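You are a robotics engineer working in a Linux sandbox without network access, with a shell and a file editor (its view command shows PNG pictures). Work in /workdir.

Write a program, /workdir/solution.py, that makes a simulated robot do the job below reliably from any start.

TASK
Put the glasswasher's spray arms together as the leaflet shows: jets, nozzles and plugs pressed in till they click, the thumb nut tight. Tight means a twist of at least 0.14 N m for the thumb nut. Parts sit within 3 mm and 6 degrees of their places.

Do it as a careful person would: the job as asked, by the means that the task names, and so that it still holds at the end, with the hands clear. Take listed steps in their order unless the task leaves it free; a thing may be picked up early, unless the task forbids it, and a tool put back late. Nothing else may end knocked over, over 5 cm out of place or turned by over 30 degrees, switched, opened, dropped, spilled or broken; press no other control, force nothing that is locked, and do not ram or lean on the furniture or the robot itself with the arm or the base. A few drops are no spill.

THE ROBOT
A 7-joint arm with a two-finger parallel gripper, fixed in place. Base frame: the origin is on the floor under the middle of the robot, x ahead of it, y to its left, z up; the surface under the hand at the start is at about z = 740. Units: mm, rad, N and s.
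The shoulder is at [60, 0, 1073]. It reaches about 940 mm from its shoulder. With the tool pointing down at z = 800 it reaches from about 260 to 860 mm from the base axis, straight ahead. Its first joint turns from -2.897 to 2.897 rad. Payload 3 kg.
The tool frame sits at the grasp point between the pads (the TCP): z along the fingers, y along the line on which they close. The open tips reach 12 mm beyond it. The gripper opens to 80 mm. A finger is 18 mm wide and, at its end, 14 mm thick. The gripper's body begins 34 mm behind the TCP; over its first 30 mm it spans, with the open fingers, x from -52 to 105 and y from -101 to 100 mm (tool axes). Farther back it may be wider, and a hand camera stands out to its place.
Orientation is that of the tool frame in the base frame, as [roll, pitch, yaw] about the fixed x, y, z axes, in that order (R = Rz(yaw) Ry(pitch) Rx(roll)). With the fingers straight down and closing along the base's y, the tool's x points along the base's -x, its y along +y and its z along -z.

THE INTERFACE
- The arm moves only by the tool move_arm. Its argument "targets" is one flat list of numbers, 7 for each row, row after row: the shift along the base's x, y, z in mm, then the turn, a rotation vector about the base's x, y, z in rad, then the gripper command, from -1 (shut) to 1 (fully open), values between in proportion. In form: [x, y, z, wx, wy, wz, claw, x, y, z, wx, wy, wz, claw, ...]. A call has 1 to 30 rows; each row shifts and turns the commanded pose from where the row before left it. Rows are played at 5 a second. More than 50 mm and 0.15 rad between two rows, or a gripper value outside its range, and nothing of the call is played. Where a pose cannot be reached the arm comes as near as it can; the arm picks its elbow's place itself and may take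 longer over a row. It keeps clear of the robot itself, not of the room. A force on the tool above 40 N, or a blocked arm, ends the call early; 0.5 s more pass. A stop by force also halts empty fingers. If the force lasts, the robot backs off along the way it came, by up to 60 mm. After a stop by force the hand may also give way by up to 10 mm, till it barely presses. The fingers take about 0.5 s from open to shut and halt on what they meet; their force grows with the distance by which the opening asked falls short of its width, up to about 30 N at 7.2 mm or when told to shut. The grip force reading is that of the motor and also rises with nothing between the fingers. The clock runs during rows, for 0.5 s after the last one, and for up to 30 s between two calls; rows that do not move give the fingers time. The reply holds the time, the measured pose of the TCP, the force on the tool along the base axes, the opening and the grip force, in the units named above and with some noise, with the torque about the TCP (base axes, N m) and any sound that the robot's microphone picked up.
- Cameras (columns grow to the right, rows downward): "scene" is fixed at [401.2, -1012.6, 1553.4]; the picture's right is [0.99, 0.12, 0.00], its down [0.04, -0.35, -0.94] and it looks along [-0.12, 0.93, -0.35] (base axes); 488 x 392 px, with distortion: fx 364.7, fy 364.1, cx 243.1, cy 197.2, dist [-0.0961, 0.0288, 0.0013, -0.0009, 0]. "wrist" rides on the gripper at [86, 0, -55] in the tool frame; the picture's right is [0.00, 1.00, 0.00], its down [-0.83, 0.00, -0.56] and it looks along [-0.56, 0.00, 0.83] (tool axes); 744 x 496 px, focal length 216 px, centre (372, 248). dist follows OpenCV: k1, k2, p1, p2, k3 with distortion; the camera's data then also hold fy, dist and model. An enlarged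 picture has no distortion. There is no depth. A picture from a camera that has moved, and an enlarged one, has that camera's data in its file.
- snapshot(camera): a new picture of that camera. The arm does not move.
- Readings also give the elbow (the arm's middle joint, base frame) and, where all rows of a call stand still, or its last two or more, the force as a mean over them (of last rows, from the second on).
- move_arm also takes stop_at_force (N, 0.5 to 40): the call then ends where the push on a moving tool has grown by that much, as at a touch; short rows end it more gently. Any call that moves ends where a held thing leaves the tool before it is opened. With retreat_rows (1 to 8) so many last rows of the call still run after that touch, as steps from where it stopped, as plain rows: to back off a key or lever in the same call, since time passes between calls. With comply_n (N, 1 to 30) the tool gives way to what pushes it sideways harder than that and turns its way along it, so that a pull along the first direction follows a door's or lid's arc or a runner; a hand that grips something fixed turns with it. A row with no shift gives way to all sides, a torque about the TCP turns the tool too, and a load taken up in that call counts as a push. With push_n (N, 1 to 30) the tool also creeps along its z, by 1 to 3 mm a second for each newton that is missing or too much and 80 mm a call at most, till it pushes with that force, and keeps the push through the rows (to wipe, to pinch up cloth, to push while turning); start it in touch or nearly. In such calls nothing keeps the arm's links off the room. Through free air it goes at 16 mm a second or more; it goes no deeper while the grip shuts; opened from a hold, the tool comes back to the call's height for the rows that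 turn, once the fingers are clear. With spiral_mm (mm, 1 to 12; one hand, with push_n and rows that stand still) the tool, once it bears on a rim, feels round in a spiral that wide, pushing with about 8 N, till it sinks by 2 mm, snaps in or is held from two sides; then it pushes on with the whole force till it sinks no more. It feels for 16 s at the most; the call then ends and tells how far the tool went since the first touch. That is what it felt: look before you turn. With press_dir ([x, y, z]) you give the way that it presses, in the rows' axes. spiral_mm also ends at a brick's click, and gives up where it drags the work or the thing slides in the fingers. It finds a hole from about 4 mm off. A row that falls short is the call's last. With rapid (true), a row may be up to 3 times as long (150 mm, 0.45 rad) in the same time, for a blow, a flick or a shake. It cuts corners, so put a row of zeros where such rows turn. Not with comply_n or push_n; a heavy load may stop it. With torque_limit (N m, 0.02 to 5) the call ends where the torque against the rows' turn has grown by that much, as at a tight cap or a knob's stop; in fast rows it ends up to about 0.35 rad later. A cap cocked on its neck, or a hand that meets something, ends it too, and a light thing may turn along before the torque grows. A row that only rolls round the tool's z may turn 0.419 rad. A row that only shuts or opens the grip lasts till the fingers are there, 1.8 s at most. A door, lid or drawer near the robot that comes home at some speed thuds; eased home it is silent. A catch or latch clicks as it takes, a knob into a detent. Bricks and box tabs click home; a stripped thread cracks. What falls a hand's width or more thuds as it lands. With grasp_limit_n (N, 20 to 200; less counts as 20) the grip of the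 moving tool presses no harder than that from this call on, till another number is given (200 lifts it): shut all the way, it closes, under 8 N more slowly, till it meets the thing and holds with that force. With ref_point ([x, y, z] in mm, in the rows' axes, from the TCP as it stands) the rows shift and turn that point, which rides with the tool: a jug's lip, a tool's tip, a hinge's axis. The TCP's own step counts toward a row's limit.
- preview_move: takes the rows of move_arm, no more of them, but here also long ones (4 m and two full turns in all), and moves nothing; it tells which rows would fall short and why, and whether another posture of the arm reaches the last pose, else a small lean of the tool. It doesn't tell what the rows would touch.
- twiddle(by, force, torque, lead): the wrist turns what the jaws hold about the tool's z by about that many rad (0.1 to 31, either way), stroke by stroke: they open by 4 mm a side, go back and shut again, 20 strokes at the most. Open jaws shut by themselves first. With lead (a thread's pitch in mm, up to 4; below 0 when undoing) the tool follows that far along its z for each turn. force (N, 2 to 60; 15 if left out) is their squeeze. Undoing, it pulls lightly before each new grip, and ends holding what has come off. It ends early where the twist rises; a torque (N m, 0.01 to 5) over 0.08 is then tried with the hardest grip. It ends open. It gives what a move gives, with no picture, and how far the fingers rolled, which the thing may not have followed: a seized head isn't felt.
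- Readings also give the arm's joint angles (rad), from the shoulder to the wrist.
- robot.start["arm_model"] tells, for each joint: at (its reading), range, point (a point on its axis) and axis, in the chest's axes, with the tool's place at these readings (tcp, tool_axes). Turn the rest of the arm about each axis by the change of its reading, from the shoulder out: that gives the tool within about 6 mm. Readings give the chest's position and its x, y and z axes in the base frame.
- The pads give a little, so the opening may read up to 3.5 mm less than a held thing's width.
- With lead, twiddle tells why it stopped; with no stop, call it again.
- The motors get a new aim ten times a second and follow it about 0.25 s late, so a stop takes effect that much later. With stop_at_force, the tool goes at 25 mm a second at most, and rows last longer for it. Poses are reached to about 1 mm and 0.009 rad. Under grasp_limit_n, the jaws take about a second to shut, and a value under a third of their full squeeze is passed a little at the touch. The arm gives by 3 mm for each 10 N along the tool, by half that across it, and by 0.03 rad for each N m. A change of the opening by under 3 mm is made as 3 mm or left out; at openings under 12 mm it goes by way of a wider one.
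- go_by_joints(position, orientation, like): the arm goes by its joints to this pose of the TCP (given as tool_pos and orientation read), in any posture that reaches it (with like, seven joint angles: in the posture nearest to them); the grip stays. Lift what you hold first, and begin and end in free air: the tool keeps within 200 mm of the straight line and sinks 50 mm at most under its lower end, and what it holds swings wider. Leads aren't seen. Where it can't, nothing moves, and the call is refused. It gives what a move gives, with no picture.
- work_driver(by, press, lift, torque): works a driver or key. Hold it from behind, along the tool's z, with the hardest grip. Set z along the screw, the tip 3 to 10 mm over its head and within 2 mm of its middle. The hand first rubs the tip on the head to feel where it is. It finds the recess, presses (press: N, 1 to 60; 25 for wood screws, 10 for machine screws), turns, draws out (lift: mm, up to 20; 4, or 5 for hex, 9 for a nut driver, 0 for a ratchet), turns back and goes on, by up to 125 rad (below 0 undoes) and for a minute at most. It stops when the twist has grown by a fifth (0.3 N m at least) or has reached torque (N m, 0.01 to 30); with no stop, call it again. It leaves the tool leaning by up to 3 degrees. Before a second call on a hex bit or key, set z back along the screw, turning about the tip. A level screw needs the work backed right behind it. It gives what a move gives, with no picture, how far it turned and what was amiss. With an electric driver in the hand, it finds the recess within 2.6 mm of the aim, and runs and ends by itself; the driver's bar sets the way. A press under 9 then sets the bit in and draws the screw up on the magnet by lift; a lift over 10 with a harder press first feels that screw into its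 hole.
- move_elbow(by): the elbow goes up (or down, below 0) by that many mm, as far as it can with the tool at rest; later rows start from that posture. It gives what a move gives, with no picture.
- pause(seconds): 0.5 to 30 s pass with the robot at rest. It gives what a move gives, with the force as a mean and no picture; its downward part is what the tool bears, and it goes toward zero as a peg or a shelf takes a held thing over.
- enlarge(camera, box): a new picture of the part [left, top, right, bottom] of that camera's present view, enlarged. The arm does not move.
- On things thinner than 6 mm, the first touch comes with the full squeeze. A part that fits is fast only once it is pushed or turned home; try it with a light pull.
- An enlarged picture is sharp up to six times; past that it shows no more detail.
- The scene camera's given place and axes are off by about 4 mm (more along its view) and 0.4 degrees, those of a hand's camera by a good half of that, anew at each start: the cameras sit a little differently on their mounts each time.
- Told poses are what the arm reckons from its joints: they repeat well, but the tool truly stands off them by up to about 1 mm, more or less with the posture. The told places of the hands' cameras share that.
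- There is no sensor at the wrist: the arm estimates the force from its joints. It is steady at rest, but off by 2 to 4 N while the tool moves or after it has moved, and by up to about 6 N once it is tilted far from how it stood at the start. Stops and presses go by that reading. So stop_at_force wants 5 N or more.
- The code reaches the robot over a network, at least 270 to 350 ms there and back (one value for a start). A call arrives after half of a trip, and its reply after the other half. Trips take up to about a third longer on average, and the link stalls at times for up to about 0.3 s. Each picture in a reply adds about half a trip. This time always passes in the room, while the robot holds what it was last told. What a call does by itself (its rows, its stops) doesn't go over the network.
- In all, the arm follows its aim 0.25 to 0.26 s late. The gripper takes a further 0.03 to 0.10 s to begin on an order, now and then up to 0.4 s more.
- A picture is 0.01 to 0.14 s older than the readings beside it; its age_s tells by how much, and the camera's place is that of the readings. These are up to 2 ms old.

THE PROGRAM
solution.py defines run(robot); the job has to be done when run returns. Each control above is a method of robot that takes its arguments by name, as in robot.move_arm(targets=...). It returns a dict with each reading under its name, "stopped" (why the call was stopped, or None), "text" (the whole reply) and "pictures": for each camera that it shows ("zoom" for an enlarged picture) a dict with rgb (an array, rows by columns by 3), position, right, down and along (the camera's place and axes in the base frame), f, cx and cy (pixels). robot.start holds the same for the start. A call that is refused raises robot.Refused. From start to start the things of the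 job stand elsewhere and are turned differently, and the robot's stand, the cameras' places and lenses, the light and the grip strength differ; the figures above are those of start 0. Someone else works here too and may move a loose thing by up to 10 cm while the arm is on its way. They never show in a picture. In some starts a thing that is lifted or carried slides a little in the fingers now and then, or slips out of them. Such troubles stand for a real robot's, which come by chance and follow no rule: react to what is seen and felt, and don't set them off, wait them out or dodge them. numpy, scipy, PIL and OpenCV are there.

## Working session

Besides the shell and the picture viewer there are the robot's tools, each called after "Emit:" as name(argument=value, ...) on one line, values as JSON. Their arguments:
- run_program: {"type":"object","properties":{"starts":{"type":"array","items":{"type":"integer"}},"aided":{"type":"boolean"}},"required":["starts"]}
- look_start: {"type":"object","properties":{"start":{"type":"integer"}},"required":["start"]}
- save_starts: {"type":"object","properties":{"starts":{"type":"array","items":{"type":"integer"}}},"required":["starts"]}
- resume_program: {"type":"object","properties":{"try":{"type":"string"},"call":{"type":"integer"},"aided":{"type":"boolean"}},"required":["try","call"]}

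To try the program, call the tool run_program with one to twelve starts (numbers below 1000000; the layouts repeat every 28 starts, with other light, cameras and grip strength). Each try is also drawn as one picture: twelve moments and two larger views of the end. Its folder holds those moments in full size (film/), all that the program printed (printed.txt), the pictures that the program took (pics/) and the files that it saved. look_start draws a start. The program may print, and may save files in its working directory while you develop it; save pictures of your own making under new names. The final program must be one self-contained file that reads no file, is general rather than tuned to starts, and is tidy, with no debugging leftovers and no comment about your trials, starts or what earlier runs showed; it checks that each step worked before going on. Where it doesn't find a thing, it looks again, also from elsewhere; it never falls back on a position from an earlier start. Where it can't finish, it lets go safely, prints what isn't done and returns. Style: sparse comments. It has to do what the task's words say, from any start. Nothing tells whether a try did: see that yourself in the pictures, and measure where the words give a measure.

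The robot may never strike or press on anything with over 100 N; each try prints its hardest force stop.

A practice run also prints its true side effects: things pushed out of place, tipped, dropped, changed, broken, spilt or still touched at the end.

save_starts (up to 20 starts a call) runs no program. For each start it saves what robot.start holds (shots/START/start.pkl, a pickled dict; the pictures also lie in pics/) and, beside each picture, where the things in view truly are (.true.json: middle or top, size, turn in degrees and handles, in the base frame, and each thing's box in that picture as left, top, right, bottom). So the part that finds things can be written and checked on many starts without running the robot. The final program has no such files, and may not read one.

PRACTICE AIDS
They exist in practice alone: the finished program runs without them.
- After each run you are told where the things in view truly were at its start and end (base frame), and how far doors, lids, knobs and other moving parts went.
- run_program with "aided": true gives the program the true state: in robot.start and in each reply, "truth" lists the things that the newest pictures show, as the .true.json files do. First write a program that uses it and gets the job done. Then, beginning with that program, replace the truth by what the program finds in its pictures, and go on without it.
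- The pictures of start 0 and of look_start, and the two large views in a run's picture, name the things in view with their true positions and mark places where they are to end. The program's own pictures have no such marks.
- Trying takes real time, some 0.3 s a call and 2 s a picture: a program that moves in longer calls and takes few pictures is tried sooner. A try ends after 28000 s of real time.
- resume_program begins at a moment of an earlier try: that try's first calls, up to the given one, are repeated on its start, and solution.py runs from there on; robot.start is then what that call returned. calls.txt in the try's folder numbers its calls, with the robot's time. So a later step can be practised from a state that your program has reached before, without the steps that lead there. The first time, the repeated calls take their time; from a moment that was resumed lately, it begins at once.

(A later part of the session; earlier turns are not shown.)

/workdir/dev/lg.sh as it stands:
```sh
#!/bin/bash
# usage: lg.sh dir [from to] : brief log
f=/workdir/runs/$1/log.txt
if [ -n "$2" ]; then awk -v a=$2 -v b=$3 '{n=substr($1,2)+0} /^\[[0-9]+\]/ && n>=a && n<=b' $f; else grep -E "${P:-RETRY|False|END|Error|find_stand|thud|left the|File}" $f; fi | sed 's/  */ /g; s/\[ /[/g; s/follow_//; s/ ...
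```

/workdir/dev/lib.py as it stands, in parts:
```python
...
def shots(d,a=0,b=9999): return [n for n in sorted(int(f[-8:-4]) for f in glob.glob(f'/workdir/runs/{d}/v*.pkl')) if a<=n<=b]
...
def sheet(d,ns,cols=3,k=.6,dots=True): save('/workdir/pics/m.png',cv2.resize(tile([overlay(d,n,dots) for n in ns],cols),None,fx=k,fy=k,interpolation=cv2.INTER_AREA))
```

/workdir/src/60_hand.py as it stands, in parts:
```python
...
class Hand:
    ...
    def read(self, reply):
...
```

Emit:
run_program(starts=[76,77,78,79,80,81,82,83,84,85,86,87])

```text
start 76: the program ran to its end; ended at 1363 s after 672 calls; force stops 0; side effects: none; picture: runs/030_start76/film.png
truly, at the start (base frame, mm): spray arm hub middle [29.0, 662.0, 806.0], turned -156.0 degrees; wash arm middle [-259.0, 587.0, 772.0], turned 89.0 degrees; rinse arm middle [-359.0, 588.0, 753.0], turned 89.0 degrees; bearing bush middle [319.0, 598.0, 750.0], turned 3.0 degrees; arm spacer middle [351.0, 700.0, 754.0], turned 156.0 degrees; thrust washer middle [195.0, 655.0, 745.0], turned 67.0 degrees; wash jet middle [253.0, 694.0, 756.0], turned -10.0 degrees; wash jet middle [454.0, 443.0, 756.0], turned 158.0 degrees; wash jet middle [226.0, 501.0, 756.0], turned -53.0 degrees; wash jet middle [315.0, 505.0, 761.0], turned 0.0 degrees; wash jet middle [195.0, 428.0, 752.0], turned -159.0 degrees; wash jet middle [436.0, 606.0, 756.0], turned 60.0 degrees; end plug middle [273.0, 744.0, 756.0], turned 161.0 degrees; end plug middle [479.0, 525.0, 752.0], turned -86.0 degrees; rinse nozzle middle [365.0, 428.0, 752.0], turned 115.0 degrees; rinse nozzle middle [415.0, 460.0, 762.0], turned 0.0 degrees
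truly, at the end (base frame, mm): spray arm hub middle [29.0, 662.0, 806.0], turned -156.0 degrees; wash arm middle [29.0, 662.0, 816.0], turned 45.0 degrees; rinse arm middle [29.0, 662.0, 837.0], turned 135.0 degrees; bearing bush middle [29.0, 662.0, 782.0], turned -66.0 degrees; arm spacer middle [29.0, 662.0, 818.0], turned -3.0 degrees; thrust washer middle [29.0, 662.0, 851.0], turned 160.0 degrees; wash jet middle [81.0, 714.0, 812.0], turned 12.0 degrees; wash jet middle [58.0, 690.0, 812.0], turned -121.0 degrees; wash jet middle [104.0, 737.0, 812.0], turned 28.0 degrees; wash jet middle [1.0, 634.0, 812.0], turned 130.0 degrees; wash jet middle [-45.0, 587.0, 812.0], turned -114.0 degrees; wash jet middle [-22.0, 610.0, 812.0], turned 94.0 degrees; end plug middle [127.0, 761.0, 811.0], turned 169.0 degrees; end plug middle [-69.0, 563.0, 811.0], turned -5.0 degrees; rinse nozzle middle [-17.0, 708.0, 850.0], turned 108.0 degrees; rinse nozzle middle [-59.0, 751.0, 850.0], turned 44.0 degrees
The spray arms are assembled.

start 77: the program ran to its end; ended at 1676 s after 761 calls; force stops 0; side effects: none; picture: runs/030_start77/film.png
truly, at the start (base frame, mm): spray arm hub middle [22.0, 545.0, 806.0], turned 173.0 degrees; wash arm middle [-245.0, 524.0, 772.0], turned 80.0 degrees; rinse arm middle [-299.0, 534.0, 753.0], turned -100.0 degrees; bearing bush middle [366.0, 674.0, 750.0], turned -171.0 degrees; arm spacer middle [380.0, 563.0, 754.0], turned -85.0 degrees; thrust washer middle [254.0, 651.0, 749.0], turned -1.0 degrees; wash jet middle [154.0, 631.0, 752.0], turned 71.0 degrees; wash jet middle [286.0, 414.0, 761.0], turned -1.0 degrees; wash jet middle [143.0, 695.0, 752.0], turned 22.0 degrees; wash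 jet middle [286.0, 459.0, 761.0], turned -1.0 degrees; wash jet middle [305.0, 679.0, 756.0], turned -54.0 degrees; wash jet middle [128.0, 431.0, 750.0], turned 63.0 degrees; end plug middle [424.0, 393.0, 756.0], turned 59.0 degrees; end plug middle [258.0, 755.0, 752.0], turned 165.0 degrees; rinse nozzle middle [336.0, 413.0, 762.0], turned -1.0 degrees; rinse nozzle middle [330.0, 383.0, 752.0], turned 69.0 degrees
truly, at the end (base frame, mm): spray arm hub middle [22.0, 546.0, 806.0], turned 174.0 degrees; wash arm middle [21.0, 545.0, 816.0], turned 88.0 degrees; rinse arm middle [21.0, 545.0, 837.0], turned -2.0 degrees; bearing bush middle [22.0, 545.0, 782.0], turned -13.0 degrees; arm spacer middle [22.0, 546.0, 818.0], turned -65.0 degrees; thrust washer middle [22.0, 546.0, 851.0], turned 25.0 degrees; wash jet middle [20.0, 505.0, 812.0], turned -140.0 degrees; wash jet middle [26.0, 651.0, 812.0], turned 28.0 degrees; wash jet middle [23.0, 585.0, 812.0], turned 62.0 degrees; wash jet middle [17.0, 439.0, 812.0], turned 26.0 degrees; wash jet middle [24.0, 618.0, 812.0], turned -15.0 degrees; wash jet middle [18.0, 472.0, 812.0], turned 175.0 degrees; end plug middle [16.0, 406.0, 811.0], turned 172.0 degrees; end plug middle [27.0, 684.0, 811.0], turned -42.0 degrees; rinse nozzle middle [146.0, 540.0, 850.0], turned 21.0 degrees; rinse nozzle middle [-44.0, 548.0, 850.0], turned -153.0 degrees
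The spray arms are assembled.

start 78: the program ran to its end; ended at 1818 s after 826 calls; force stops 0; side effects: none; picture: runs/030_start78/film.png
truly, at the start (base frame, mm): spray arm hub middle [99.0, 603.0, 806.0], turned 138.0 degrees; wash arm middle [-157.0, 658.0, 772.0], turned 91.0 degrees; rinse arm middle [-257.0, 657.0, 753.0], turned 91.0 degrees; bearing bush middle [347.0, 666.0, 750.0], turned -18.0 degrees; arm spacer middle [430.0, 675.0, 754.0], turned 0.0 degrees; thrust washer middle [371.0, 733.0, 749.0], turned -34.0 degrees; wash jet middle [303.0, 477.0, 760.0], turned 154.0 degrees; wash jet middle [365.0, 510.0, 761.0], turned 0.0 degrees; wash jet middle [532.0, 552.0, 752.0], turned 39.0 degrees; wash jet middle [365.0, 555.0, 761.0], turned 0.0 degrees; wash jet middle [250.0, 664.0, 752.0], turned 6.0 degrees; wash jet middle [553.0, 635.0, 752.0], turned -71.0 degrees; end plug middle [496.0, 479.0, 756.0], turned 87.0 degrees; end plug middle [398.0, 747.0, 756.0], turned 169.0 degrees; rinse nozzle middle [390.0, 479.0, 752.0], turned 90.0 degrees; rinse nozzle middle [465.0, 510.0, 762.0], turned 0.0 degrees
truly, at the end (base frame, mm): spray arm hub middle [99.0, 604.0, 806.0], turned 138.0 degrees; wash arm middle [98.0, 604.0, 816.0], turned -56.0 degrees; rinse arm middle [98.0, 604.0, 837.0], turned 34.0 degrees; bearing bush middle [99.0, 604.0, 782.0], turned 68.0 degrees; arm spacer middle [98.0, 604.0, 818.0], turned -95.0 degrees; thrust washer middle [99.0, 604.0, 851.0], turned -138.0 degrees; wash jet middle [139.0, 543.0, 812.0], turned 95.0 degrees; wash jet middle [158.0, 516.0, 812.0], turned 27.0 degrees; wash jet middle [57.0, 664.0, 812.0], turned 131.0 degrees; wash jet middle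 [38.0, 691.0, 812.0], turned 29.0 degrees; wash jet middle [121.0, 571.0, 812.0], turned -10.0 degrees; wash jet middle [75.0, 637.0, 812.0], turned 165.0 degrees; end plug middle [19.0, 718.0, 811.0], turned -11.0 degrees; end plug middle [177.0, 489.0, 811.0], turned -14.0 degrees; rinse nozzle middle [45.0, 567.0, 850.0], turned -176.0 degrees; rinse nozzle middle [201.0, 675.0, 850.0], turned 26.0 degrees
The spray arms are assembled.

start 79: the program ran to its end; ended at 1327 s after 660 calls; force stops 0; side effects: none; picture: runs/030_start79/film.png
truly, at the start (base frame, mm): spray arm hub middle [431.0, 533.0, 806.0], turned 132.0 degrees; wash arm middle [203.0, 641.0, 772.0], turned 56.0 degrees; rinse arm middle [114.0, 730.0, 753.0], turned 47.0 degrees; bearing bush middle [548.0, 308.0, 750.0], turned -37.0 degrees; arm spacer middle [617.0, 326.0, 754.0], turned 135.0 degrees; thrust washer middle [676.0, 351.0, 749.0], turned -19.0 degrees; wash jet middle [462.0, 380.0, 750.0], turned 1.0 degrees; wash jet middle [530.0, 72.0, 756.0], turned -62.0 degrees; wash jet middle [588.0, 391.0, 756.0], turned -110.0 degrees; wash jet middle [452.0, 148.0, 756.0], turned 121.0 degrees; wash jet middle [438.0, 263.0, 756.0], turned 147.0 degrees; wash jet middle [655.0, 410.0, 763.0], turned -59.0 degrees; end plug middle [650.0, 109.0, 752.0], turned -137.0 degrees; end plug middle [748.0, 262.0, 756.0], turned -115.0 degrees; rinse nozzle middle [513.0, 138.0, 762.0], turned -45.0 degrees; rinse nozzle middle [587.0, 94.0, 752.0], turned 139.0 degrees
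truly, at the end (base frame, mm): spray arm hub middle [432.0, 533.0, 806.0], turned 132.0 degrees; wash arm middle [432.0, 534.0, 816.0], turned -12.0 degrees; rinse arm middle [432.0, 533.0, 837.0], turned 78.0 degrees; bearing bush middle [431.0, 533.0, 782.0], turned -16.0 degrees; arm spacer middle [432.0, 534.0, 818.0], turned 87.0 degrees; thrust washer middle [432.0, 533.0, 851.0], turned 4.0 degrees; wash jet middle [536.0, 512.0, 812.0], turned 140.0 degrees; wash jet middle [471.0, 525.0, 812.0], turned -87.0 degrees; wash jet middle [361.0, 549.0, 812.0], turned -107.0 degrees; wash jet middle [328.0, 555.0, 812.0], turned 100.0 degrees; wash jet middle [393.0, 542.0, 812.0], turned -41.0 degrees; wash jet middle [504.0, 519.0, 812.0], turned -61.0 degrees; end plug middle [296.0, 562.0, 811.0], turned -151.0 degrees; end plug middle [568.0, 505.0, 811.0], turned -116.0 degrees; rinse nozzle middle [406.0, 411.0, 850.0], turned -8.0 degrees; rinse nozzle middle [419.0, 470.0, 850.0], turned -165.0 degrees
The spray arms are assembled.

start 80: the program ran to its end; ended at 1397 s after 663 calls; force stops 0; side effects: none; picture: runs/030_start80/film.png
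truly, at the start (base frame, mm): spray arm hub middle [377.0, 462.0, 806.0], turned -55.0 degrees; wash arm middle [181.0, 653.0, 772.0], turned 47.0 degrees; rinse arm middle [108.0, 721.0, 753.0], turned 47.0 degrees; bearing bush middle [599.0, 315.0, 750.0], turned -140.0 degrees; arm spacer middle [637.0, 220.0, 754.0], turned -95.0 degrees; thrust washer middle [673.0, 355.0, 749.0], turned 10.0 degrees; wash jet middle [550.0, 412.0, 752.0], turned -72.0 degrees; wash jet middle [477.0, 173.0, 761.0], turned -45.0 degrees; wash jet middle [542.0, 356.0, 756.0], turned -158.0 degrees; wash jet middle [509.0, 205.0, 761.0], turned -45.0 degrees; wash jet middle [695.0, 161.0, 752.0], turned -86.0 degrees; wash jet middle [596.0, 496.0, 751.0], turned -8.0 degrees; end plug middle [740.0, 249.0, 756.0], turned 68.0 degrees; end plug middle [646.0, 131.0, 763.0], turned 116.0 degrees; rinse nozzle middle [595.0, 101.0, 752.0], turned -65.0 degrees; rinse nozzle middle [548.0, 103.0, 762.0], turned -45.0 degrees
truly, at the end (base frame, mm): spray arm hub middle [377.0, 462.0, 806.0], turned -55.0 degrees; wash arm middle [376.0, 463.0, 816.0], turned 80.0 degrees; rinse arm middle [377.0, 463.0, 837.0], turned -10.0 degrees; bearing bush middle [377.0, 462.0, 782.0], turned -149.0 degrees; arm spacer middle [376.0, 463.0, 818.0], turned -62.0 degrees; thrust washer middle [377.0, 462.0, 851.0], turned 30.0 degrees; wash jet middle [363.0, 391.0, 812.0], turned 30.0 degrees; wash jet middle [395.0, 567.0, 812.0], turned -15.0 degrees; wash jet middle [383.0, 502.0, 812.0], turned -29.0 degrees; wash jet middle [358.0, 358.0, 812.0], turned -15.0 degrees; wash jet middle [389.0, 535.0, 812.0], turned 2.0 degrees; wash jet middle [369.0, 423.0, 812.0], turned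 107.0 degrees; end plug middle [401.0, 600.0, 811.0], turned 100.0 degrees; end plug middle [352.0, 326.0, 811.0], turned 161.0 degrees; rinse nozzle middle [313.0, 475.0, 850.0], turned 90.0 degrees; rinse nozzle middle [499.0, 440.0, 850.0], turned -15.0 degrees
The spray arms are assembled.

start 81: the program ran to its end; ended at 2099 s after 989 calls; force stops 0; side effects: none; picture: runs/030_start81/film.png
truly, at the start (base frame, mm): spray arm hub middle [17.0, 650.0, 806.0], turned -54.0 degrees; bearing bush middle [211.0, 641.0, 750.0], turned 0.0 degrees; arm spacer middle [364.0, 659.0, 754.0], turned 172.0 degrees; thrust washer middle [172.0, 721.0, 749.0], turned -99.0 degrees; wash jet middle [267.0, 657.0, 756.0], turned 167.0 degrees; wash jet middle [247.0, 477.0, 761.0], turned 0.0 degrees; wash jet middle [430.0, 586.0, 752.0], turned -27.0 degrees; wash jet middle [271.0, 444.0, 759.0], turned 143.0 degrees; wash jet middle [364.0, 712.0, 756.0], turned -45.0 degrees; wash jet middle [386.0, 761.0, 756.0], turned 166.0 degrees; end plug middle [430.0, 676.0, 752.0], turned 112.0 degrees; end plug middle [223.0, 709.0, 756.0], turned -146.0 degrees; rinse nozzle middle [327.0, 448.0, 752.0], turned 89.0 degrees; rinse nozzle middle [367.0, 446.0, 752.0], turned -84.0 degrees; rinse nozzle middle [297.0, 522.0, 762.0], turned 0.0 degrees; rinse nozzle middle [382.0, 517.0, 752.0], turned 177.0 degrees
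truly, at the end (base frame, mm): spray arm hub middle [17.0, 650.0, 806.0], turned -54.0 degrees; wash arm middle [16.0, 650.0, 816.0], turned 160.0 degrees; rinse arm middle [16.0, 649.0, 847.0], turned 70.0 degrees; bearing bush middle [17.0, 650.0, 782.0], turned -71.0 degrees; arm spacer middle [17.0, 651.0, 818.0], turned 21.0 degrees; wash jet middle [54.0, 637.0, 812.0], turned -70.0 degrees; wash jet middle [85.0, 625.0, 812.0], turned 144.0 degrees; wash jet middle [-21.0, 664.0, 812.0], turned 146.0 degrees; end plug middle [147.0, 602.0, 811.0], turned -96.0 degrees; rinse nozzle middle [-28.0, 531.0, 835.0], turned -56.0 degrees; rinse nozzle middle [37.0, 706.0, 873.0], turned 4.0 degrees; rinse nozzle middle [68.0, 451.0, 749.0], turned 90.0 degrees; thumb nut middle [311.0, 714.0, 754.0], turned 0.0 degrees; jet tray middle [271.0, 602.0, 749.0], turned 0.0 degrees; spray arm leaflet middle [26.0, 907.0, 873.0], turned 0.0 degrees
Not done: the rinse nozzle cannot be brought to its place; not fitted: 1 x thrust washer, 1 x thumb nut, 2 x rinse nozzle

start 82: the program ran to its end; ended at 1768 s after 794 calls; force stops 0; side effects: none; picture: runs/030_start82/film.png
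truly, at the start (base frame, mm): spray arm hub middle [32.0, 580.0, 806.0], turned -57.0 degrees; wash arm middle [-216.0, 602.0, 772.0], turned 92.0 degrees; rinse arm middle [-319.0, 573.0, 753.0], turned -99.0 degrees; bearing bush middle [322.0, 720.0, 750.0], turned -48.0 degrees; arm spacer middle [469.0, 675.0, 754.0], turned 78.0 degrees; thrust washer middle [534.0, 690.0, 745.0], turned 165.0 degrees; wash jet middle [219.0, 748.0, 752.0], turned -134.0 degrees; wash jet middle [365.0, 460.0, 761.0], turned 0.0 degrees; wash jet middle [447.0, 590.0, 756.0], turned -78.0 degrees; wash jet middle [365.0, 505.0, 761.0], turned 0.0 degrees; wash jet middle [215.0, 567.0, 752.0], turned -14.0 degrees; wash jet middle [246.0, 634.0, 752.0], turned -4.0 degrees; end plug middle [420.0, 801.0, 752.0], turned -62.0 degrees; end plug middle [391.0, 630.0, 756.0], turned -42.0 degrees; rinse nozzle middle [415.0, 460.0, 762.0], turned 0.0 degrees; rinse nozzle middle [500.0, 523.0, 757.0], turned 78.0 degrees
truly, at the end (base frame, mm): spray arm hub middle [32.0, 580.0, 806.0], turned -57.0 degrees; wash arm middle [33.0, 579.0, 816.0], turned 58.0 degrees; rinse arm middle [33.0, 579.0, 837.0], turned -32.0 degrees; arm spacer middle [33.0, 579.0, 818.0], turned -138.0 degrees; thrust washer middle [32.0, 579.0, 851.0], turned 67.0 degrees; wash jet middle [-6.0, 517.0, 812.0], turned -22.0 degrees; wash jet middle [88.0, 670.0, 812.0], turned 21.0 degrees; wash jet middle [54.0, 613.0, 812.0], turned -69.0 degrees; wash jet middle [-23.0, 489.0, 812.0], turned 35.0 degrees; wash jet middle [71.0, 642.0, 812.0], turned -177.0 degrees; wash jet middle [12.0, 545.0, 812.0], turned -172.0 degrees; end plug middle [-40.0, 461.0, 811.0], turned 157.0 degrees; end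 plug middle [105.0, 698.0, 811.0], turned -22.0 degrees; rinse nozzle middle [-74.0, 645.0, 850.0], turned 60.0 degrees; rinse nozzle middle [-22.0, 614.0, 850.0], turned 162.0 degrees; rinse nozzle middle [88.0, 545.0, 850.0], turned 31.0 degrees
The spray arms are assembled.

start 83: the program ran to its end; ended at 1537 s after 720 calls; force stops 0; side effects: none; picture: runs/030_start83/film.png
truly, at the start (base frame, mm): spray arm hub middle [337.0, 487.0, 806.0], turned -120.0 degrees; wash arm middle [163.0, 607.0, 772.0], turned 38.0 degrees; rinse arm middle [102.0, 686.0, 753.0], turned 38.0 degrees; bearing bush middle [580.0, 281.0, 750.0], turned -15.0 degrees; arm spacer middle [663.0, 165.0, 754.0], turned 41.0 degrees; thrust washer middle [649.0, 296.0, 749.0], turned -49.0 degrees; wash jet middle [459.0, 296.0, 751.0], turned -97.0 degrees; wash jet middle [518.0, 37.0, 760.0], turned 149.0 degrees; wash jet middle [706.0, 147.0, 754.0], turned -144.0 degrees; wash jet middle [528.0, 144.0, 761.0], turned -49.0 degrees; wash jet middle [436.0, 180.0, 759.0], turned 151.0 degrees; wash jet middle [510.0, 300.0, 752.0], turned 106.0 degrees; end plug middle [707.0, 18.0, 752.0], turned -153.0 degrees; end plug middle [799.0, 184.0, 763.0], turned 44.0 degrees; rinse nozzle middle [462.0, 97.0, 757.0], turned -8.0 degrees; rinse nozzle middle [566.0, -1.0, 752.0], turned -90.0 degrees
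truly, at the end (base frame, mm): spray arm hub middle [338.0, 487.0, 806.0], turned -120.0 degrees; wash arm middle [338.0, 486.0, 816.0], turned 16.0 degrees; rinse arm middle [338.0, 486.0, 837.0], turned 106.0 degrees; bearing bush middle [338.0, 487.0, 782.0], turned 68.0 degrees; arm spacer middle [338.0, 486.0, 818.0], turned 68.0 degrees; thrust washer middle [338.0, 486.0, 851.0], turned -83.0 degrees; wash jet middle [408.0, 506.0, 812.0], turned 94.0 degrees; wash jet middle [376.0, 497.0, 812.0], turned -17.0 degrees; wash jet middle [268.0, 466.0, 812.0], turned -81.0 degrees; wash jet middle [236.0, 457.0, 812.0], turned -9.0 degrees; wash jet middle [440.0, 515.0, 812.0], turned -111.0 degrees; wash jet middle [300.0, 475.0, 812.0], turned -93.0 degrees; end plug middle [204.0, 448.0, 811.0], turned 153.0 degrees; end plug middle [472.0, 524.0, 811.0], turned 83.0 degrees; rinse nozzle middle [372.0, 366.0, 850.0], turned -120.0 degrees; rinse nozzle middle [320.0, 549.0, 850.0], turned -165.0 degrees
The spray arms are assembled.

start 84: the program ran to its end; ended at 2019 s after 900 calls; force stops 0; side effects: none; picture: runs/030_start84/film.png
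truly, at the start (base frame, mm): spray arm hub middle [484.0, 575.0, 806.0], turned 6.0 degrees; wash arm middle [291.0, 711.0, 772.0], turned 48.0 degrees; rinse arm middle [217.0, 778.0, 753.0], turned 48.0 degrees; bearing bush middle [745.0, 373.0, 750.0], turned 105.0 degrees; arm spacer middle [759.0, 279.0, 754.0], turned 31.0 degrees; thrust washer middle [713.0, 431.0, 749.0], turned -77.0 degrees; wash jet middle [806.0, 194.0, 752.0], turned 133.0 degrees; wash jet middle [583.0, 209.0, 761.0], turned -45.0 degrees; wash jet middle [773.0, 216.0, 754.0], turned -63.0 degrees; wash jet middle [615.0, 240.0, 761.0], turned -45.0 degrees; wash jet middle [770.0, 157.0, 752.0], turned -92.0 degrees; wash jet middle [532.0, 326.0, 752.0], turned -115.0 degrees; end plug middle [844.0, 322.0, 756.0], turned 79.0 degrees; end plug middle [629.0, 393.0, 763.0], turned 78.0 degrees; rinse nozzle middle [556.0, 191.0, 752.0], turned 75.0 degrees; rinse nozzle middle [713.0, 147.0, 752.0], turned 130.0 degrees
truly, at the end (base frame, mm): spray arm hub middle [484.0, 575.0, 806.0], turned 6.0 degrees; wash arm middle [484.0, 576.0, 816.0], turned 53.0 degrees; rinse arm middle [484.0, 576.0, 837.0], turned 143.0 degrees; arm spacer middle [484.0, 577.0, 818.0], turned 62.0 degrees; thrust washer middle [484.0, 575.0, 851.0], turned -12.0 degrees; wash jet middle [528.0, 634.0, 812.0], turned -160.0 degrees; wash jet middle [508.0, 608.0, 812.0], turned 19.0 degrees; wash jet middle [440.0, 518.0, 812.0], turned -134.0 degrees; wash jet middle [420.0, 492.0, 812.0], turned -17.0 degrees; wash jet middle [460.0, 544.0, 812.0], turned 141.0 degrees; wash jet middle [548.0, 661.0, 812.0], turned 132.0 degrees; end plug middle [400.0, 465.0, 811.0], turned 36.0 degrees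; end plug middle [568.0, 687.0, 811.0], turned -83.0 degrees; rinse nozzle middle [536.0, 537.0, 850.0], turned 91.0 degrees; rinse nozzle middle [385.0, 651.0, 850.0], turned 180.0 degrees; rinse nozzle middle [584.0, 501.0, 850.0], turned 115.0 degrees
The spray arms are assembled.

start 85: the program ran to its end; ended at 1520 s after 720 calls; force stops 0; side effects: none; picture: runs/030_start85/film.png
truly, at the start (base frame, mm): spray arm hub middle [297.0, 482.0, 806.0], turned -65.0 degrees; wash arm middle [241.0, 652.0, 772.0], turned -139.0 degrees; rinse arm middle [160.0, 745.0, 753.0], turned 44.0 degrees; bearing bush middle [600.0, 359.0, 750.0], turned -48.0 degrees; arm spacer middle [668.0, 285.0, 754.0], turned -48.0 degrees; thrust washer middle [744.0, 268.0, 749.0], turned -177.0 degrees; wash jet middle [669.0, 458.0, 756.0], turned -18.0 degrees; wash jet middle [502.0, 221.0, 761.0], turned -48.0 degrees; wash jet middle [654.0, 372.0, 756.0], turned 132.0 degrees; wash jet middle [580.0, 109.0, 754.0], turned -64.0 degrees; wash jet middle [659.0, 347.0, 754.0], turned 146.0 degrees; wash jet middle [581.0, 415.0, 756.0], turned 122.0 degrees; end plug middle [714.0, 174.0, 752.0], turned 106.0 degrees; end plug middle [519.0, 355.0, 756.0], turned -151.0 degrees; rinse nozzle middle [486.0, 190.0, 752.0], turned 54.0 degrees; rinse nozzle middle [550.0, 127.0, 752.0], turned 42.0 degrees
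truly, at the end (base frame, mm): spray arm hub middle [298.0, 482.0, 806.0], turned -65.0 degrees; wash arm middle [298.0, 482.0, 816.0], turned 179.0 degrees; rinse arm middle [298.0, 482.0, 837.0], turned 89.0 degrees; bearing bush middle [298.0, 482.0, 782.0], turned -132.0 degrees; arm spacer middle [298.0, 483.0, 818.0], turned -108.0 degrees; thrust washer middle [298.0, 482.0, 851.0], turned -70.0 degrees; wash jet middle [404.0, 481.0, 812.0], turned -20.0 degrees; wash jet middle [192.0, 484.0, 812.0], turned -36.0 degrees; wash jet middle [338.0, 482.0, 812.0], turned 130.0 degrees; wash jet middle [371.0, 481.0, 812.0], turned -118.0 degrees; wash jet middle [225.0, 483.0, 812.0], turned 47.0 degrees; wash jet middle [258.0, 483.0, 812.0], turned -153.0 degrees; end plug middle [437.0, 480.0, 811.0], turned 102.0 degrees; end plug middle [159.0, 484.0, 811.0], turned 125.0 degrees; rinse nozzle middle [299.0, 547.0, 850.0], turned 91.0 degrees; rinse nozzle middle [297.0, 417.0, 850.0], turned 113.0 degrees
The spray arms are assembled.

start 86: the program ran to its end; ended at 1422 s after 675 calls; force stops 0; side effects: none; picture: runs/030_start86/film.png
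truly, at the start (base frame, mm): spray arm hub middle [-3.0, 690.0, 806.0], turned 30.0 degrees; wash arm middle [-266.0, 591.0, 772.0], turned 99.0 degrees; rinse arm middle [-375.0, 557.0, 753.0], turned -85.0 degrees; bearing bush middle [185.0, 662.0, 750.0], turned -119.0 degrees; arm spacer middle [321.0, 637.0, 754.0], turned -140.0 degrees; thrust washer middle [159.0, 733.0, 749.0], turned -10.0 degrees; wash jet middle [175.0, 574.0, 761.0], turned 157.0 degrees; wash jet middle [215.0, 479.0, 761.0], turned -6.0 degrees; wash jet middle [382.0, 665.0, 763.0], turned -118.0 degrees; wash jet middle [356.0, 510.0, 756.0], turned 72.0 degrees; wash jet middle [137.0, 602.0, 756.0], turned 25.0 degrees; wash jet middle [254.0, 763.0, 756.0], turned 2.0 degrees; end plug middle [120.0, 424.0, 752.0], turned 170.0 degrees; end plug middle [323.0, 559.0, 761.0], turned -6.0 degrees; rinse nozzle middle [209.0, 444.0, 754.0], turned 26.0 degrees; rinse nozzle middle [247.0, 444.0, 752.0], turned 103.0 degrees
truly, at the end (base frame, mm): spray arm hub middle [-3.0, 690.0, 806.0], turned 30.0 degrees; wash arm middle [-2.0, 690.0, 816.0], turned 45.0 degrees; rinse arm middle [-2.0, 690.0, 837.0], turned -45.0 degrees; bearing bush middle [-2.0, 691.0, 782.0], turned -110.0 degrees; arm spacer middle [-2.0, 690.0, 818.0], turned 96.0 degrees; thrust washer middle [-3.0, 690.0, 851.0], turned -97.0 degrees; wash jet middle [72.0, 766.0, 812.0], turned 167.0 degrees; wash jet middle [-77.0, 614.0, 812.0], turned 5.0 degrees; wash jet middle [26.0, 719.0, 812.0], turned -74.0 degrees; wash jet middle [-53.0, 638.0, 812.0], turned 171.0 degrees; wash jet middle [-30.0, 661.0, 812.0], turned 105.0 degrees; wash jet middle [49.0, 742.0, 812.0], turned 9.0 degrees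; end plug middle [-100.0, 591.0, 811.0], turned -131.0 degrees; end plug middle [95.0, 789.0, 811.0], turned 15.0 degrees; rinse nozzle middle [87.0, 603.0, 850.0], turned -111.0 degrees; rinse nozzle middle [-48.0, 736.0, 850.0], turned 140.0 degrees
The spray arms are assembled.

start 87: the program ran to its end; ended at 1585 s after 783 calls; force stops 0; side effects: none; picture: runs/030_start87/film.png
truly, at the start (base frame, mm): spray arm hub middle [488.0, 526.0, 806.0], turned 98.0 degrees; bearing bush middle [636.0, 287.0, 750.0], turned -18.0 degrees; arm spacer middle [741.0, 273.0, 754.0], turned -133.0 degrees; thrust washer middle [498.0, 291.0, 745.0], turned -54.0 degrees; wash jet middle [781.0, 328.0, 755.0], turned 27.0 degrees; wash jet middle [548.0, 173.0, 761.0], turned -45.0 degrees; wash jet middle [556.0, 349.0, 752.0], turned -162.0 degrees; wash jet middle [580.0, 205.0, 761.0], turned -45.0 degrees; wash jet middle [707.0, 95.0, 752.0], turned -74.0 degrees; wash jet middle [724.0, 369.0, 756.0], turned 173.0 degrees; rinse nozzle middle [600.0, 77.0, 752.0], turned 45.0 degrees; rinse nozzle middle [619.0, 103.0, 762.0], turned -45.0 degrees; rinse nozzle middle [548.0, 131.0, 752.0], turned -136.0 degrees; rinse nozzle middle [651.0, 134.0, 762.0], turned -45.0 degrees; thumb nut middle [617.0, 409.0, 750.0], turned -90.0 degrees; jet tray middle [654.0, 244.0, 749.0], turned -45.0 degrees
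truly, at the end (base frame, mm): spray arm hub middle [489.0, 526.0, 806.0], turned 98.0 degrees; wash arm middle [489.0, 525.0, 816.0], turned -6.0 degrees; rinse arm middle [489.0, 526.0, 837.0], turned 84.0 degrees; bearing bush middle [489.0, 526.0, 782.0], turned -114.0 degrees; arm spacer middle [489.0, 526.0, 818.0], turned -115.0 degrees; thrust washer middle [489.0, 526.0, 851.0], turned 36.0 degrees; wash jet middle [562.0, 517.0, 812.0], turned 55.0 degrees; wash jet middle [384.0, 537.0, 812.0], turned -43.0 degrees; wash jet middle [449.0, 530.0, 812.0], turned 14.0 degrees; wash jet middle [594.0, 513.0, 812.0], turned -41.0 degrees; wash jet middle [529.0, 521.0, 812.0], turned -19.0 degrees; wash jet middle [416.0, 534.0, 812.0], turned -170.0 degrees; end plug middle [627.0, 510.0, 811.0], turned 10.0 degrees; end plug middle [351.0, 541.0, 811.0], turned -112.0 degrees; rinse nozzle middle [482.0, 461.0, 850.0], turned -102.0 degrees; rinse nozzle middle [503.0, 650.0, 850.0], turned -4.0 degrees
The spray arms are assembled.
```

```bash
cd /workdir; cp -r src /tmp/src_030; for s in 76 77 78 79 80 82 83 84 85 86 87; do echo "== $s"; W=150 P="RETRY|Error|find_stand|thud|left the|File|REFUSED|turn_arms|drag|END" dev/lg.sh 030_start$s; done; echo; W=170 P="RETRY|Error|thud|left the|next_plan.*nozzle|press_home.*nozzle|turn_arms" dev/lg.sh 030_start81
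```

```text
== 76
[32] trace: REFUSED go_by_joints 
[395] RETRY in take: the part is not where it was | [363.6 546.3 908.8] w22.6 None
END clock 1362.7 cpu 171
== 77
[119] trace: REFUSED go_by_joints 
[119] RETRY in set_down: stopped on the way | [-125.6 400.8 886.4] w19.4 None
[130] trace: REFUSED go_by_joints 
[133] trace: REFUSED go_by_joints 
[136] trace: REFUSED go_by_joints 
[141] trace: REFUSED go_by_joints 
[346] trace: REFUSED go_by_joints 
[346] RETRY in bring: stopped on the way | [-0.6 435.1 1004.3] w22.3 None
[359] trace: REFUSED go_by_joints 
[359] RETRY in press_home: stopped on the way | [37.9 394.8 932.6] w0.0 None
[364] trace: REFUSED go_by_joints 
[371] trace: REFUSED go_by_joints 
[371] RETRY in take: stopped on the way | [16.6 405.4 885.4] w0.0 None
[373] trace: REFUSED go_by_joints 
[373] RETRY in take: stopped on the way | [15.8 398.7 873.4] w0.0 None
[382] RETRY in take: the part lies otherwise | [18.5 402.3 889.8] w30.0 None
[715] read: [309.8 617.4 823.6] F[-4.5 0.7 0. ] w0.0 stopped in row 3: the held thing left the tool; the commanded pose is 
[715] RETRY in take: the part slipped out | [309.8 617.4 823.6] w0.0 stopped in row 3: the held thing left the tool; the commanded pose is now the mea
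END clock 1676.2 cpu 244
== 78
[27] RETRY in take: the grip missed | [345.2 666.6 759. ] w0.0 None
[41] RETRY in take: the part is not where it was | [362.5 685.4 952.7] w45.6 None
[781] trace: REFUSED go_by_joints 
END clock 1818.1 cpu 248
== 79
[311] RETRY in take: the part is not where it was | [741.5 134.6 886.2] w30.0 None
[382] read: [115.5 729. 945.3] F[0.5 0.2 3.5] w0.0 stopped in row 6: the held thing left the tool; the commanded pose is [heard: thud] 
[384] RETRY in load: the part slipped out | [363.3 545.2 929.7] w0.0 None
END clock 1327.1 cpu 140
== 80
[116] RETRY in take: the part is not where it was | [719.1 161.4 952.9] w26.9 None
END clock 1397.1 cpu 209
== 82
[515] trace: REFUSED go_by_joints 
END clock 1767.7 cpu 209
== 83
[58] read: [314.8 500.1 962.6] F[-1.7 0.5 0.8] w0.0 stopped in row 4: the held thing left the tool; the commanded pose is 
[59] RETRY in load: the part slipped out | [336.8 488.1 937.8] w0.0 None
[671] RETRY in take: the part is not where it was | [674. 302.1 952.1] w40.0 None
END clock 1536.9 cpu 236
== 84
[83] read: [285.6 493.2 820.3] F[-1.2 0. 0.8] w0.0 stopped in row 4: the held thing left the tool; the commanded pose is 
[84] RETRY in set_down: the part slipped out | [285.9 493.3 776.9] w0.0 None
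[334] RETRY in take: the part is not where it was | [735.5 277.9 916.3] w30.0 None
[413] trace: REFUSED go_by_joints 
[476] read: [216.8 777.6 823.5] F[-4.4 0.4 -0.4] w0.0 stopped in row 3: the held thing left the tool; the commanded pose is 
[476] RETRY in take: the part slipped out | [216.8 777.6 823.5] w0.0 stopped in row 3: the held thing left the tool; the commanded pose is now the mea
[502] trace: REFUSED go_by_joints 
[683] read: [594.6 190.2 828.2] F[-3.2 3.6 -0.8] w0.0 the held thing left the tool; the commanded pose is now the measured o 
[683] RETRY in set_down: stopped on the way | [594.6 190.2 828.2] w0.0 the held thing left the tool; the commanded pose is now the measured one
END clock 2018.4 cpu 353
== 85
[336] RETRY in take: the part is not where it was | [737.1 175.9 952.6] w30.1 None
END clock 1520.2 cpu 223
== 86
END clock 1421.8 cpu 145
== 87
[315] read: [782.7 297.6 948.1] F[-1.3 1.9 1.7] w0.0 the held thing left the tool; the commanded pose is now the measured o [heard: thud] 
[315] RETRY in bring: stopped on the way | [782.7 297.6 948.1] w0.0 the held thing left the tool; the commanded pose is now the measured one
[457] read: [342.4 367.4 820.9] F[0.1 0.9 2.3] w0.0 stopped in row 10: the held thing left the tool; the commanded pose is 
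[458] RETRY in set_down: the part slipped out | [342.4 368.6 777.9] w0.0 None
[635] RETRY in press_home: the nozzle is not in its hole | [468.1 410.9 1009.4] w0.0 None
END clock 1585.3 cpu 222

[84] RETRY in take: the part is not where it was | [313.6 562.9 908.9] w26.7 None
[190] RETRY in take: the grip missed | [267.1 657.6 766.6] w0.0 None
[204] RETRY in take: the part is not where it was | [278.7 677.2 952.2] w27.0 None
[415] next_plan: clock 806.9 nozzle [381.4 512.3 752.2] t91 s0.93 cost 1.24 w27 tilts 0/0 held [-0. 5. 8.] lift 0.8 seat None at [67. 455. 748.] (8s)
[443] next_plan: clock 874.7 nozzle [66.2 454.5 747.4] t89 s0.92 cost 1.48 w17 tilts -13/76 held [-10. 0. 11.] lift 3.0 seat [-0. -65.] at [-13. 591. 845.] 
[488] press_home: True nozzle [-0. -65.] 
[488] next_plan: clock 957.4 nozzle [361.2 445.6 752.4] t89 s0.96 cost 2.37 w28 tilts 0/0 held [-3. 5. 12.] lift 0.8 seat None at [67. 455. 748.] (9s)
[515] next_plan: clock 1020.1 nozzle [66.8 454. 747.8] t90 s0.93 cost 1.48 w17 tilts -14/76 held [-10. 0. 11.] lift 3.0 seat [0. 65.] at [43. 709. 844.] 
[560] press_home: True nozzle [0. 65.] 
[560] next_plan: clock 1105.0 nozzle [330.6 448.1 753. ] t88 s0.92 cost 1.25 w27 tilts 17/17 held [-5. -5. 9.] lift 0.8 seat None at [68. 455. 748.] (6s)
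[587] next_plan: clock 1163.2 nozzle [60.6 456.6 748.2] t90 s0.93 cost 1.47 w17 tilts -14/76 held [-13. 0. 11.] lift 1.0 seat [-0. -125.] at [-37. 536. 843.] 
[639] press_home: False nozzle [-0. -125.] 
[662] press_home: False nozzle [-0. -125.] 
[671] RETRY in press_home: the nozzle is not in its hole | [-46.9 528.9 1010.6] w0.0 None
[779] next_plan: clock 1592.5 nozzle [295.5 521.6 757.5] t0 s0.95 cost 0.05 w17 tilts 0/0 held [0. 0. 16.] lift 1.0 seat [0. 125.] at [65. 765. 846.] 
[793] RETRY in bring: the hub was moved | [-108.6 585.3 1113.4] w15.8 None
[798] RETRY in bring: the hub was moved | [-104.3 597.7 1113.6] w15.8 None
[814] next_plan: clock 1669.7 nozzle [295.2 521.1 757.6] t0 s0.94 cost 0.05 w17 tilts 0/0 held [0. 0. 16.] lift 1.0 seat [-0. -125.] at [-27. 545. 846.] 
[828] RETRY in bring: the hub was moved | [-104. 597.6 1113.3] w15.5 None
[833] RETRY in bring: the hub was moved | [-102.5 600.7 1113.5] w15.5 None
[849] next_plan: clock 1742.8 nozzle [295.7 521.5 757.5] t0 s0.94 cost 0.06 w17 tilts 0/0 held [0. 0. 16.] lift 1.0 seat [-0. -125.] at [-31. 534. 845.] 
[868] read: [-21.6 529.9 876.3] F[-1.1 2. -2.4] w34.7 [heard: thud] 
[878] RETRY in press_home: the nozzle is not in its hole | [-37.7 527.4 1010.5] w0.0 None
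[900] next_plan: clock 1853.9 nozzle [35.4 703. 872.6] t19 s0.96 cost 0.08 w17 tilts -19/0 held [0. 0. 14.] lift 1.0 seat [0. 125.] at [65. 765. 845.] 
[919] RETRY in find_stand: the hub was not found | [44. 506.5 1113.1] w15.6 None
[928] RETRY in find_stand: the hub was not found | [44.1 505.4 1112.7] w15.6 None
[951] next_plan: clock 1987.0 nozzle [48.4 425.5 757.5] t180 s0.96 cost 1.45 w17 tilts -30/46 held [-7. 0. 3.] lift 0.8 seat None at [68. 455. 751.] (18s)
```

View /workdir/runs/030_start81/film.png

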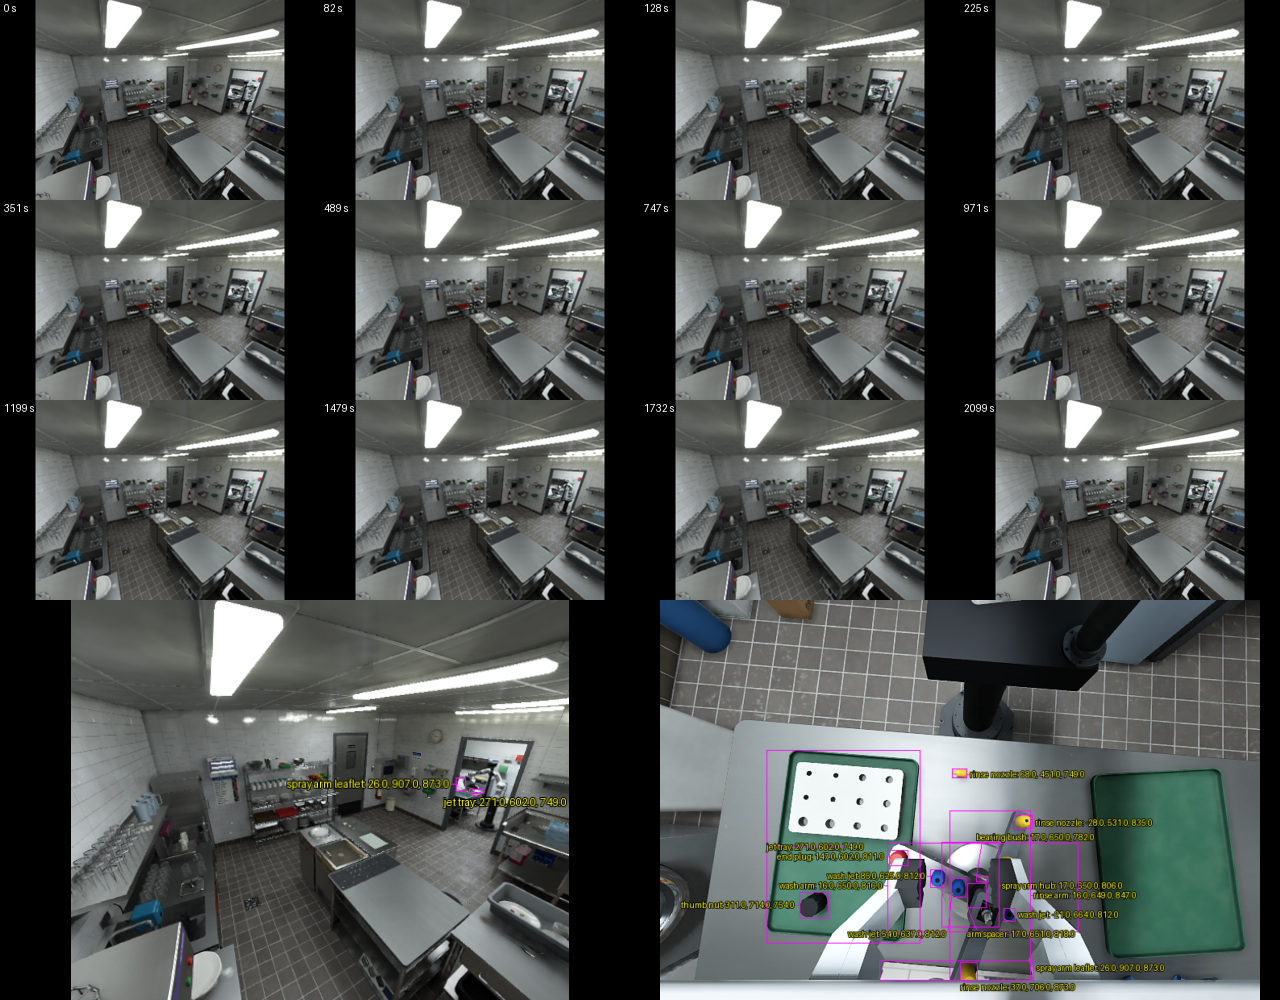

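```bash
cd /workdir; W=170 dev/lg.sh 030_start81 595 672; awk '{n=substr($1,2)+0} n>=604 && n<=662' runs/030_start81/full.txt | cut -c1-100 | sed 's/  */ /g'; OMP_NUM_THREADS=1 python3 - <<'E'
exec(open('/workdir/dev/lib.py').read())
d='030_start81'; ns=shots(d,600,672); print(ns); sheet(d,ns[:9],3,.6)
E
```

```text
[595] loose: True d[0.02 0.09 -0.15] a0.5 s0.88 
[599] take: w15.3 
[604] load: d[-0.08 -1.22 -0.13] r0.2 s1.00 
[604] stand: True d[-0.05 0.02 0.23] r[-0.05 0.02 0.13] s0.89 
[607] load: d[-0.13 -0.53 -0.22] r-0.5 s1.00 
[607] stand: True d[0.2 -0.02 0.95] r[-0.03 -0.03 -0.01] s0.87 
[609] lower_in: True (0, 0) height -6.4 F[-2.3 0.4 1.1] 
[618] stand: True d[0.64 -0.11 0.81] r[0.07 0.04 -0.04] s0.72 
[618] seated: True nozzle [-36.1 536.2 846.3] t0 s0.96 d[0.14 0.14 0.92] 
[639] press_home: False nozzle [-0. -125.] 
[641] stand: True d[-0.59 -0.1 0.64] r[-0.07 -0.04 0.67] s0.51 
[641] seated: False nozzle [-36.1 535.1 844.2] t0 s0.26 d[-0.54 -0.41 -1.95] 
[644] stand: True d[0.25 0.04 -0.56] r[-0.01 -0.16 0.57] s0.64 
[644] seated: False nozzle [-35.1 534.7 838.8] t1 s0.32 d[-0.62 -0.29 -6.7 ] 
[646] stand: True d[-3. -0. -0.04] r[0.01 0.2 2.26] s0.53 
[646] seated: True nozzle [-32.6 533.7 843.5] t0 s0.86 d[-0.03 0.54 -2.06] 
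[662] press_home: False nozzle [-0. -125.] 
[664] stand: True d[2.72 -0.21 1.21] r[-0.02 -0.03 -1.37] s0.49 
[664] seated: False nozzle [-32.9 533.6 844. ] t0 s0.05 d[-0.25 -0.44 -2.8 ] 
[667] stand: True d[0.39 -0.13 -0.54] r[0.03 -0.08 -0.13] s0.54 
[667] seated: False nozzle [-33.1 533.9 844.1] t0 s-0.02 d[-0.41 -0.14 -2.01] 
[669] stand: False d[0. 0. 0.] r[0. 0. 0.] s0.54 
[669] seated: False nozzle [-32.6 533.9 842.9] t0 s0.22 d[0.09 -0.1 -3.25] 
[671] stand: True d[0.14 0.8 -0.25] r[0.02 0.04 -0.58] s0.50 
[671] seated: False nozzle [-33.7 534.9 839.4] t0 s-0.04 d[-0.03 -0.33 -6.43] 
[671] RETRY in press_home: the nozzle is not in its hole | [-46.9 528.9 1010.6] w0.0 None
[605] 1201.4 [-38.5 529.5 892.4] F[-2. 2.4 -0.6] M[-0.03 0.09 0.08] w15.3 
[606] 1203.3 [-37.7 530. 872.8] F[-1.1 1. -0.5] M[-0.06 0.26 0.16] w15.3 
[608] 1205.2 [-38.8 529.4 870.2] F[0.3 1.3 0. ] M[0.06 0.22 0.23] w15.3 
[609] 1208.5 [-38.6 529. 852.9] F[-2.3 0.4 1.1] M[-0.05 -0.02 0.14] w15.5 
[610] 1210.0 [-37.9 529.2 857.4] F[-0.9 1.6 0.8] M[-0.11 0.14 0.04] w15.5 
[611] 1211.1 [-38. 529.2 857.4] F[-0.9 1.4 0.7] M[-0.13 0.14 0.04] w35.5 
[612] 1212.8 [-38.3 529. 875.6] F[-0.5 1.5 -0.1] M[0.01 0.08 0.1 ] w35.5 
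[613] 1214.1 [-37.9 529. 913.1] F[-1.2 1.4 -1.9] M[ 0.15 0.15 -0.05] w35.5 
[614] 1216.3 [-37.9 529.6 975.2] F[-0.9 2.8 -1. ] M[0.04 0.06 0.01] w0.0 
[615] 1220.5 [-36.7 536.7 975.4] F[-0.1 1.2 -2. ] M[-0.11 0.13 -0.03] w0.0 
[616] 1221.8 [-37.1 536.2 955.8] F[-0.4 0.8 -0.6] M[0.03 0.06 0.16] w0.0 
[617] 1224.9 [-37.1 535.8 905.1] F[-1.2 -0.5 -1.6] M[ 0.14 -0.02 0.04] w0.0 
[619] 1227.4 [-35.8 536. 880.3] F[-1.2 0.7 -0.7] M[ 0.15 -0.09 0.07] w0.0 
[620] 1228.9 [-36. 535.9 876.8] F[-2.1 0.6 -0.5] M[-0.09 -0.07 0.13] w0.0 
[621] 1230.2 [-37.1 536.1 873.9] F[ 0.2 0.6 -1.9] M[-0.12 -0.05 0.22] w0.0 
[622] 1231.5 [-36.7 535.9 871.4] F[ 0.1 0.1 -0.4] M[0.1 0.04 0.14] w0.0 
[623] 1232.8 [-36.7 535.8 868.2] F[-0.9 1. 0.5] M[-0.22 -0.12 0.14] w0.0 
[624] 1234.2 [-36.8 535.9 866.5] F[-0.5 0.2 3.3] M[-0.08 -0.1 0.12] w0.0 
[625] 1235.5 [-37.2 535.8 865. ] F[-1.2 -0.9 5.6] M[0.1 0.07 0.08] w0.0 
[626] 1236.8 [-36.7 535.7 862.8] F[-0.8 -1.1 7.1] M[0.05 0.1 0.17] w0.0 
[627] 1238.1 [-36.8 535.9 860.7] F[-2.4 -1.5 7.7] M[ 0. -0.17 0.19] w0.0 
[628] 1239.3 [-37. 535.8 859.1] F[-2.3 -1.8 9.1] M[ 0.01 -0.03 0.17] w0.0 
[629] 1240.6 [-37.4 535.8 857.6] F[-1.4 -2.9 11.2] M[-0.08 -0.05 0.13] w0.0 
[630] 1241.9 [-37.5 535.6 856.3] F[-1.8 -2.6 11.6] M[-0.07 -0.02 0.25] w0.0 
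[631] 1243.2 [-37.9 535.5 855.4] F[-2.2 -1.7 13.3] M[-0.18 -0.08 0.22] w0.0 
[632] 1244.5 [-37.8 535.5 854.1] F[-3. -2.7 14.8] M[ 0. -0.04 0.13] w0.0 
[633] 1245.8 [-37.5 535.3 852.5] F[-4.2 -2.3 15.4] M[-0.04 -0.13 0.11] w0.0 
[634] 1247.0 [-38.2 535.1 851.3] F[-3. -4.8 18. ] M[-0.02 -0.16 0.05] w0.0 
[635] 1248.4 [-37.7 535.2 849.9] F[-2.7 -4.3 17.9] M[-0.08 -0.16 0.02] w0.0 
[636] 1249.7 [-38.3 535. 848.4] F[-3.1 -5.4 20.7] M[-0.03 -0.19 0.04] w0.0 
[637] 1251.0 [-38.6 535.6 847.5] F[-5.2 -4.3 20.8] M[ 0.02 -0.09 0.12] w0.0 
[638] 1254.1 [-36. 533.6 868.4] F[-0.9 1.1 -2.7] M[-0.19 0.01 -0.04] w0.0 
[639] 1255.4 [-36.7 533.4 908.6] F[-0.8 0.6 -2.1] M[-0.1 -0.11 0.03] w0.0 
[640] 1257.5 [-36.6 536. 906.6] F[ 0.2 0.7 -2.6] M[0. 0.16 0.07] w0.0 
[642] 1260.5 [ -36.4 535.8 1001.8] F[ 0.3 0. -2.3] M[0.09 0.1 0.02] w0.0 
[643] 1262.2 [ -33.5 521.3 1010.2] F[-0.9 3. -2.1] M[-0.25 0.1 0.07] w0.0 
[645] 1266.4 [ -21.2 537.8 1010.6] F[-0.5 1.1 -2.4] M[-0.05 0.07 0.01] w0.0 
[647] 1270.1 [-36.1 536.3 906.5] F[-0.3 0.8 -0.8] M[-0.07 0.14 0.09] w0.0 
[648] 1272.2 [-32.5 533.2 880.6] F[ 0. 2.6 -0.3] M[-0.33 0.12 0.24] w0.0 
[649] 1273.6 [-32.7 533.2 876.3] F[-1.1 0.2 -1.4] M[0.02 0.04 0.12] w0.0 
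[650] 1274.9 [-32.9 532.9 873.9] F[-0.4 1.2 -1. ] M[-0.01 -0.03 0.12] w0.0 
[651] 1276.2 [-32.5 532.9 870.8] F[-1.4 0.7 -2.2] M[-0.08 -0.08 0.13] w0.0 
[652] 1277.5 [-33. 532.1 867.9] F[-1.7 1.6 -1.4] M[-0.13 -0.03 0.18] w0.0 
[653] 1278.8 [-33.1 532.3 864.6] F[-0.7 2.4 0.1] M[-0.37 0.11 0.12] w0.0 
[654] 1280.0 [-33.1 531.9 862.4] F[-0.8 1.4 0.9] M[-0.19 -0.1 0.05] w0.0 
[655] 1281.3 [-33.2 532.1 859.5] F[-0.7 1.3 0.5] M[-0.18 0.08 0.11] w0.0 
[656] 1282.6 [-33.4 532. 857. ] F[-1.1 0. 1.1] M[-0.06 0.07 0.16] w0.0 
[657] 1283.9 [-33.9 532. 854.5] F[-0.6 0.4 2.3] M[-0.06 0.06 0.11] w0.0 
[658] 1285.2 [-33.4 531.5 851.8] F[-0.1 -1.3 5.5] M[0.06 0.14 0.2 ] w0.0 
[659] 1286.6 [-33.3 531.2 848.8] F[-1.8 -0.3 4.9] M[-0.07 -0.07 0.13] w0.0 
[660] 1287.9 [-34.1 531.6 846.6] F[-0.6 0.1 5.5] M[-0.1 0.09 0.12] w0.0 
[661] 1291.2 [-33.3 530.5 877.1] F[-1. 0.7 -2.1] M[-0.14 0.02 -0.02] w0.0 
[662] 1292.5 [-33.1 530.2 917.1] F[-1.1 1.6 -1.5] M[-0.01 -0.05 -0.07] w0.0 
[604, 607, 618, 641, 644, 646, 664, 667, 669, 671]
```

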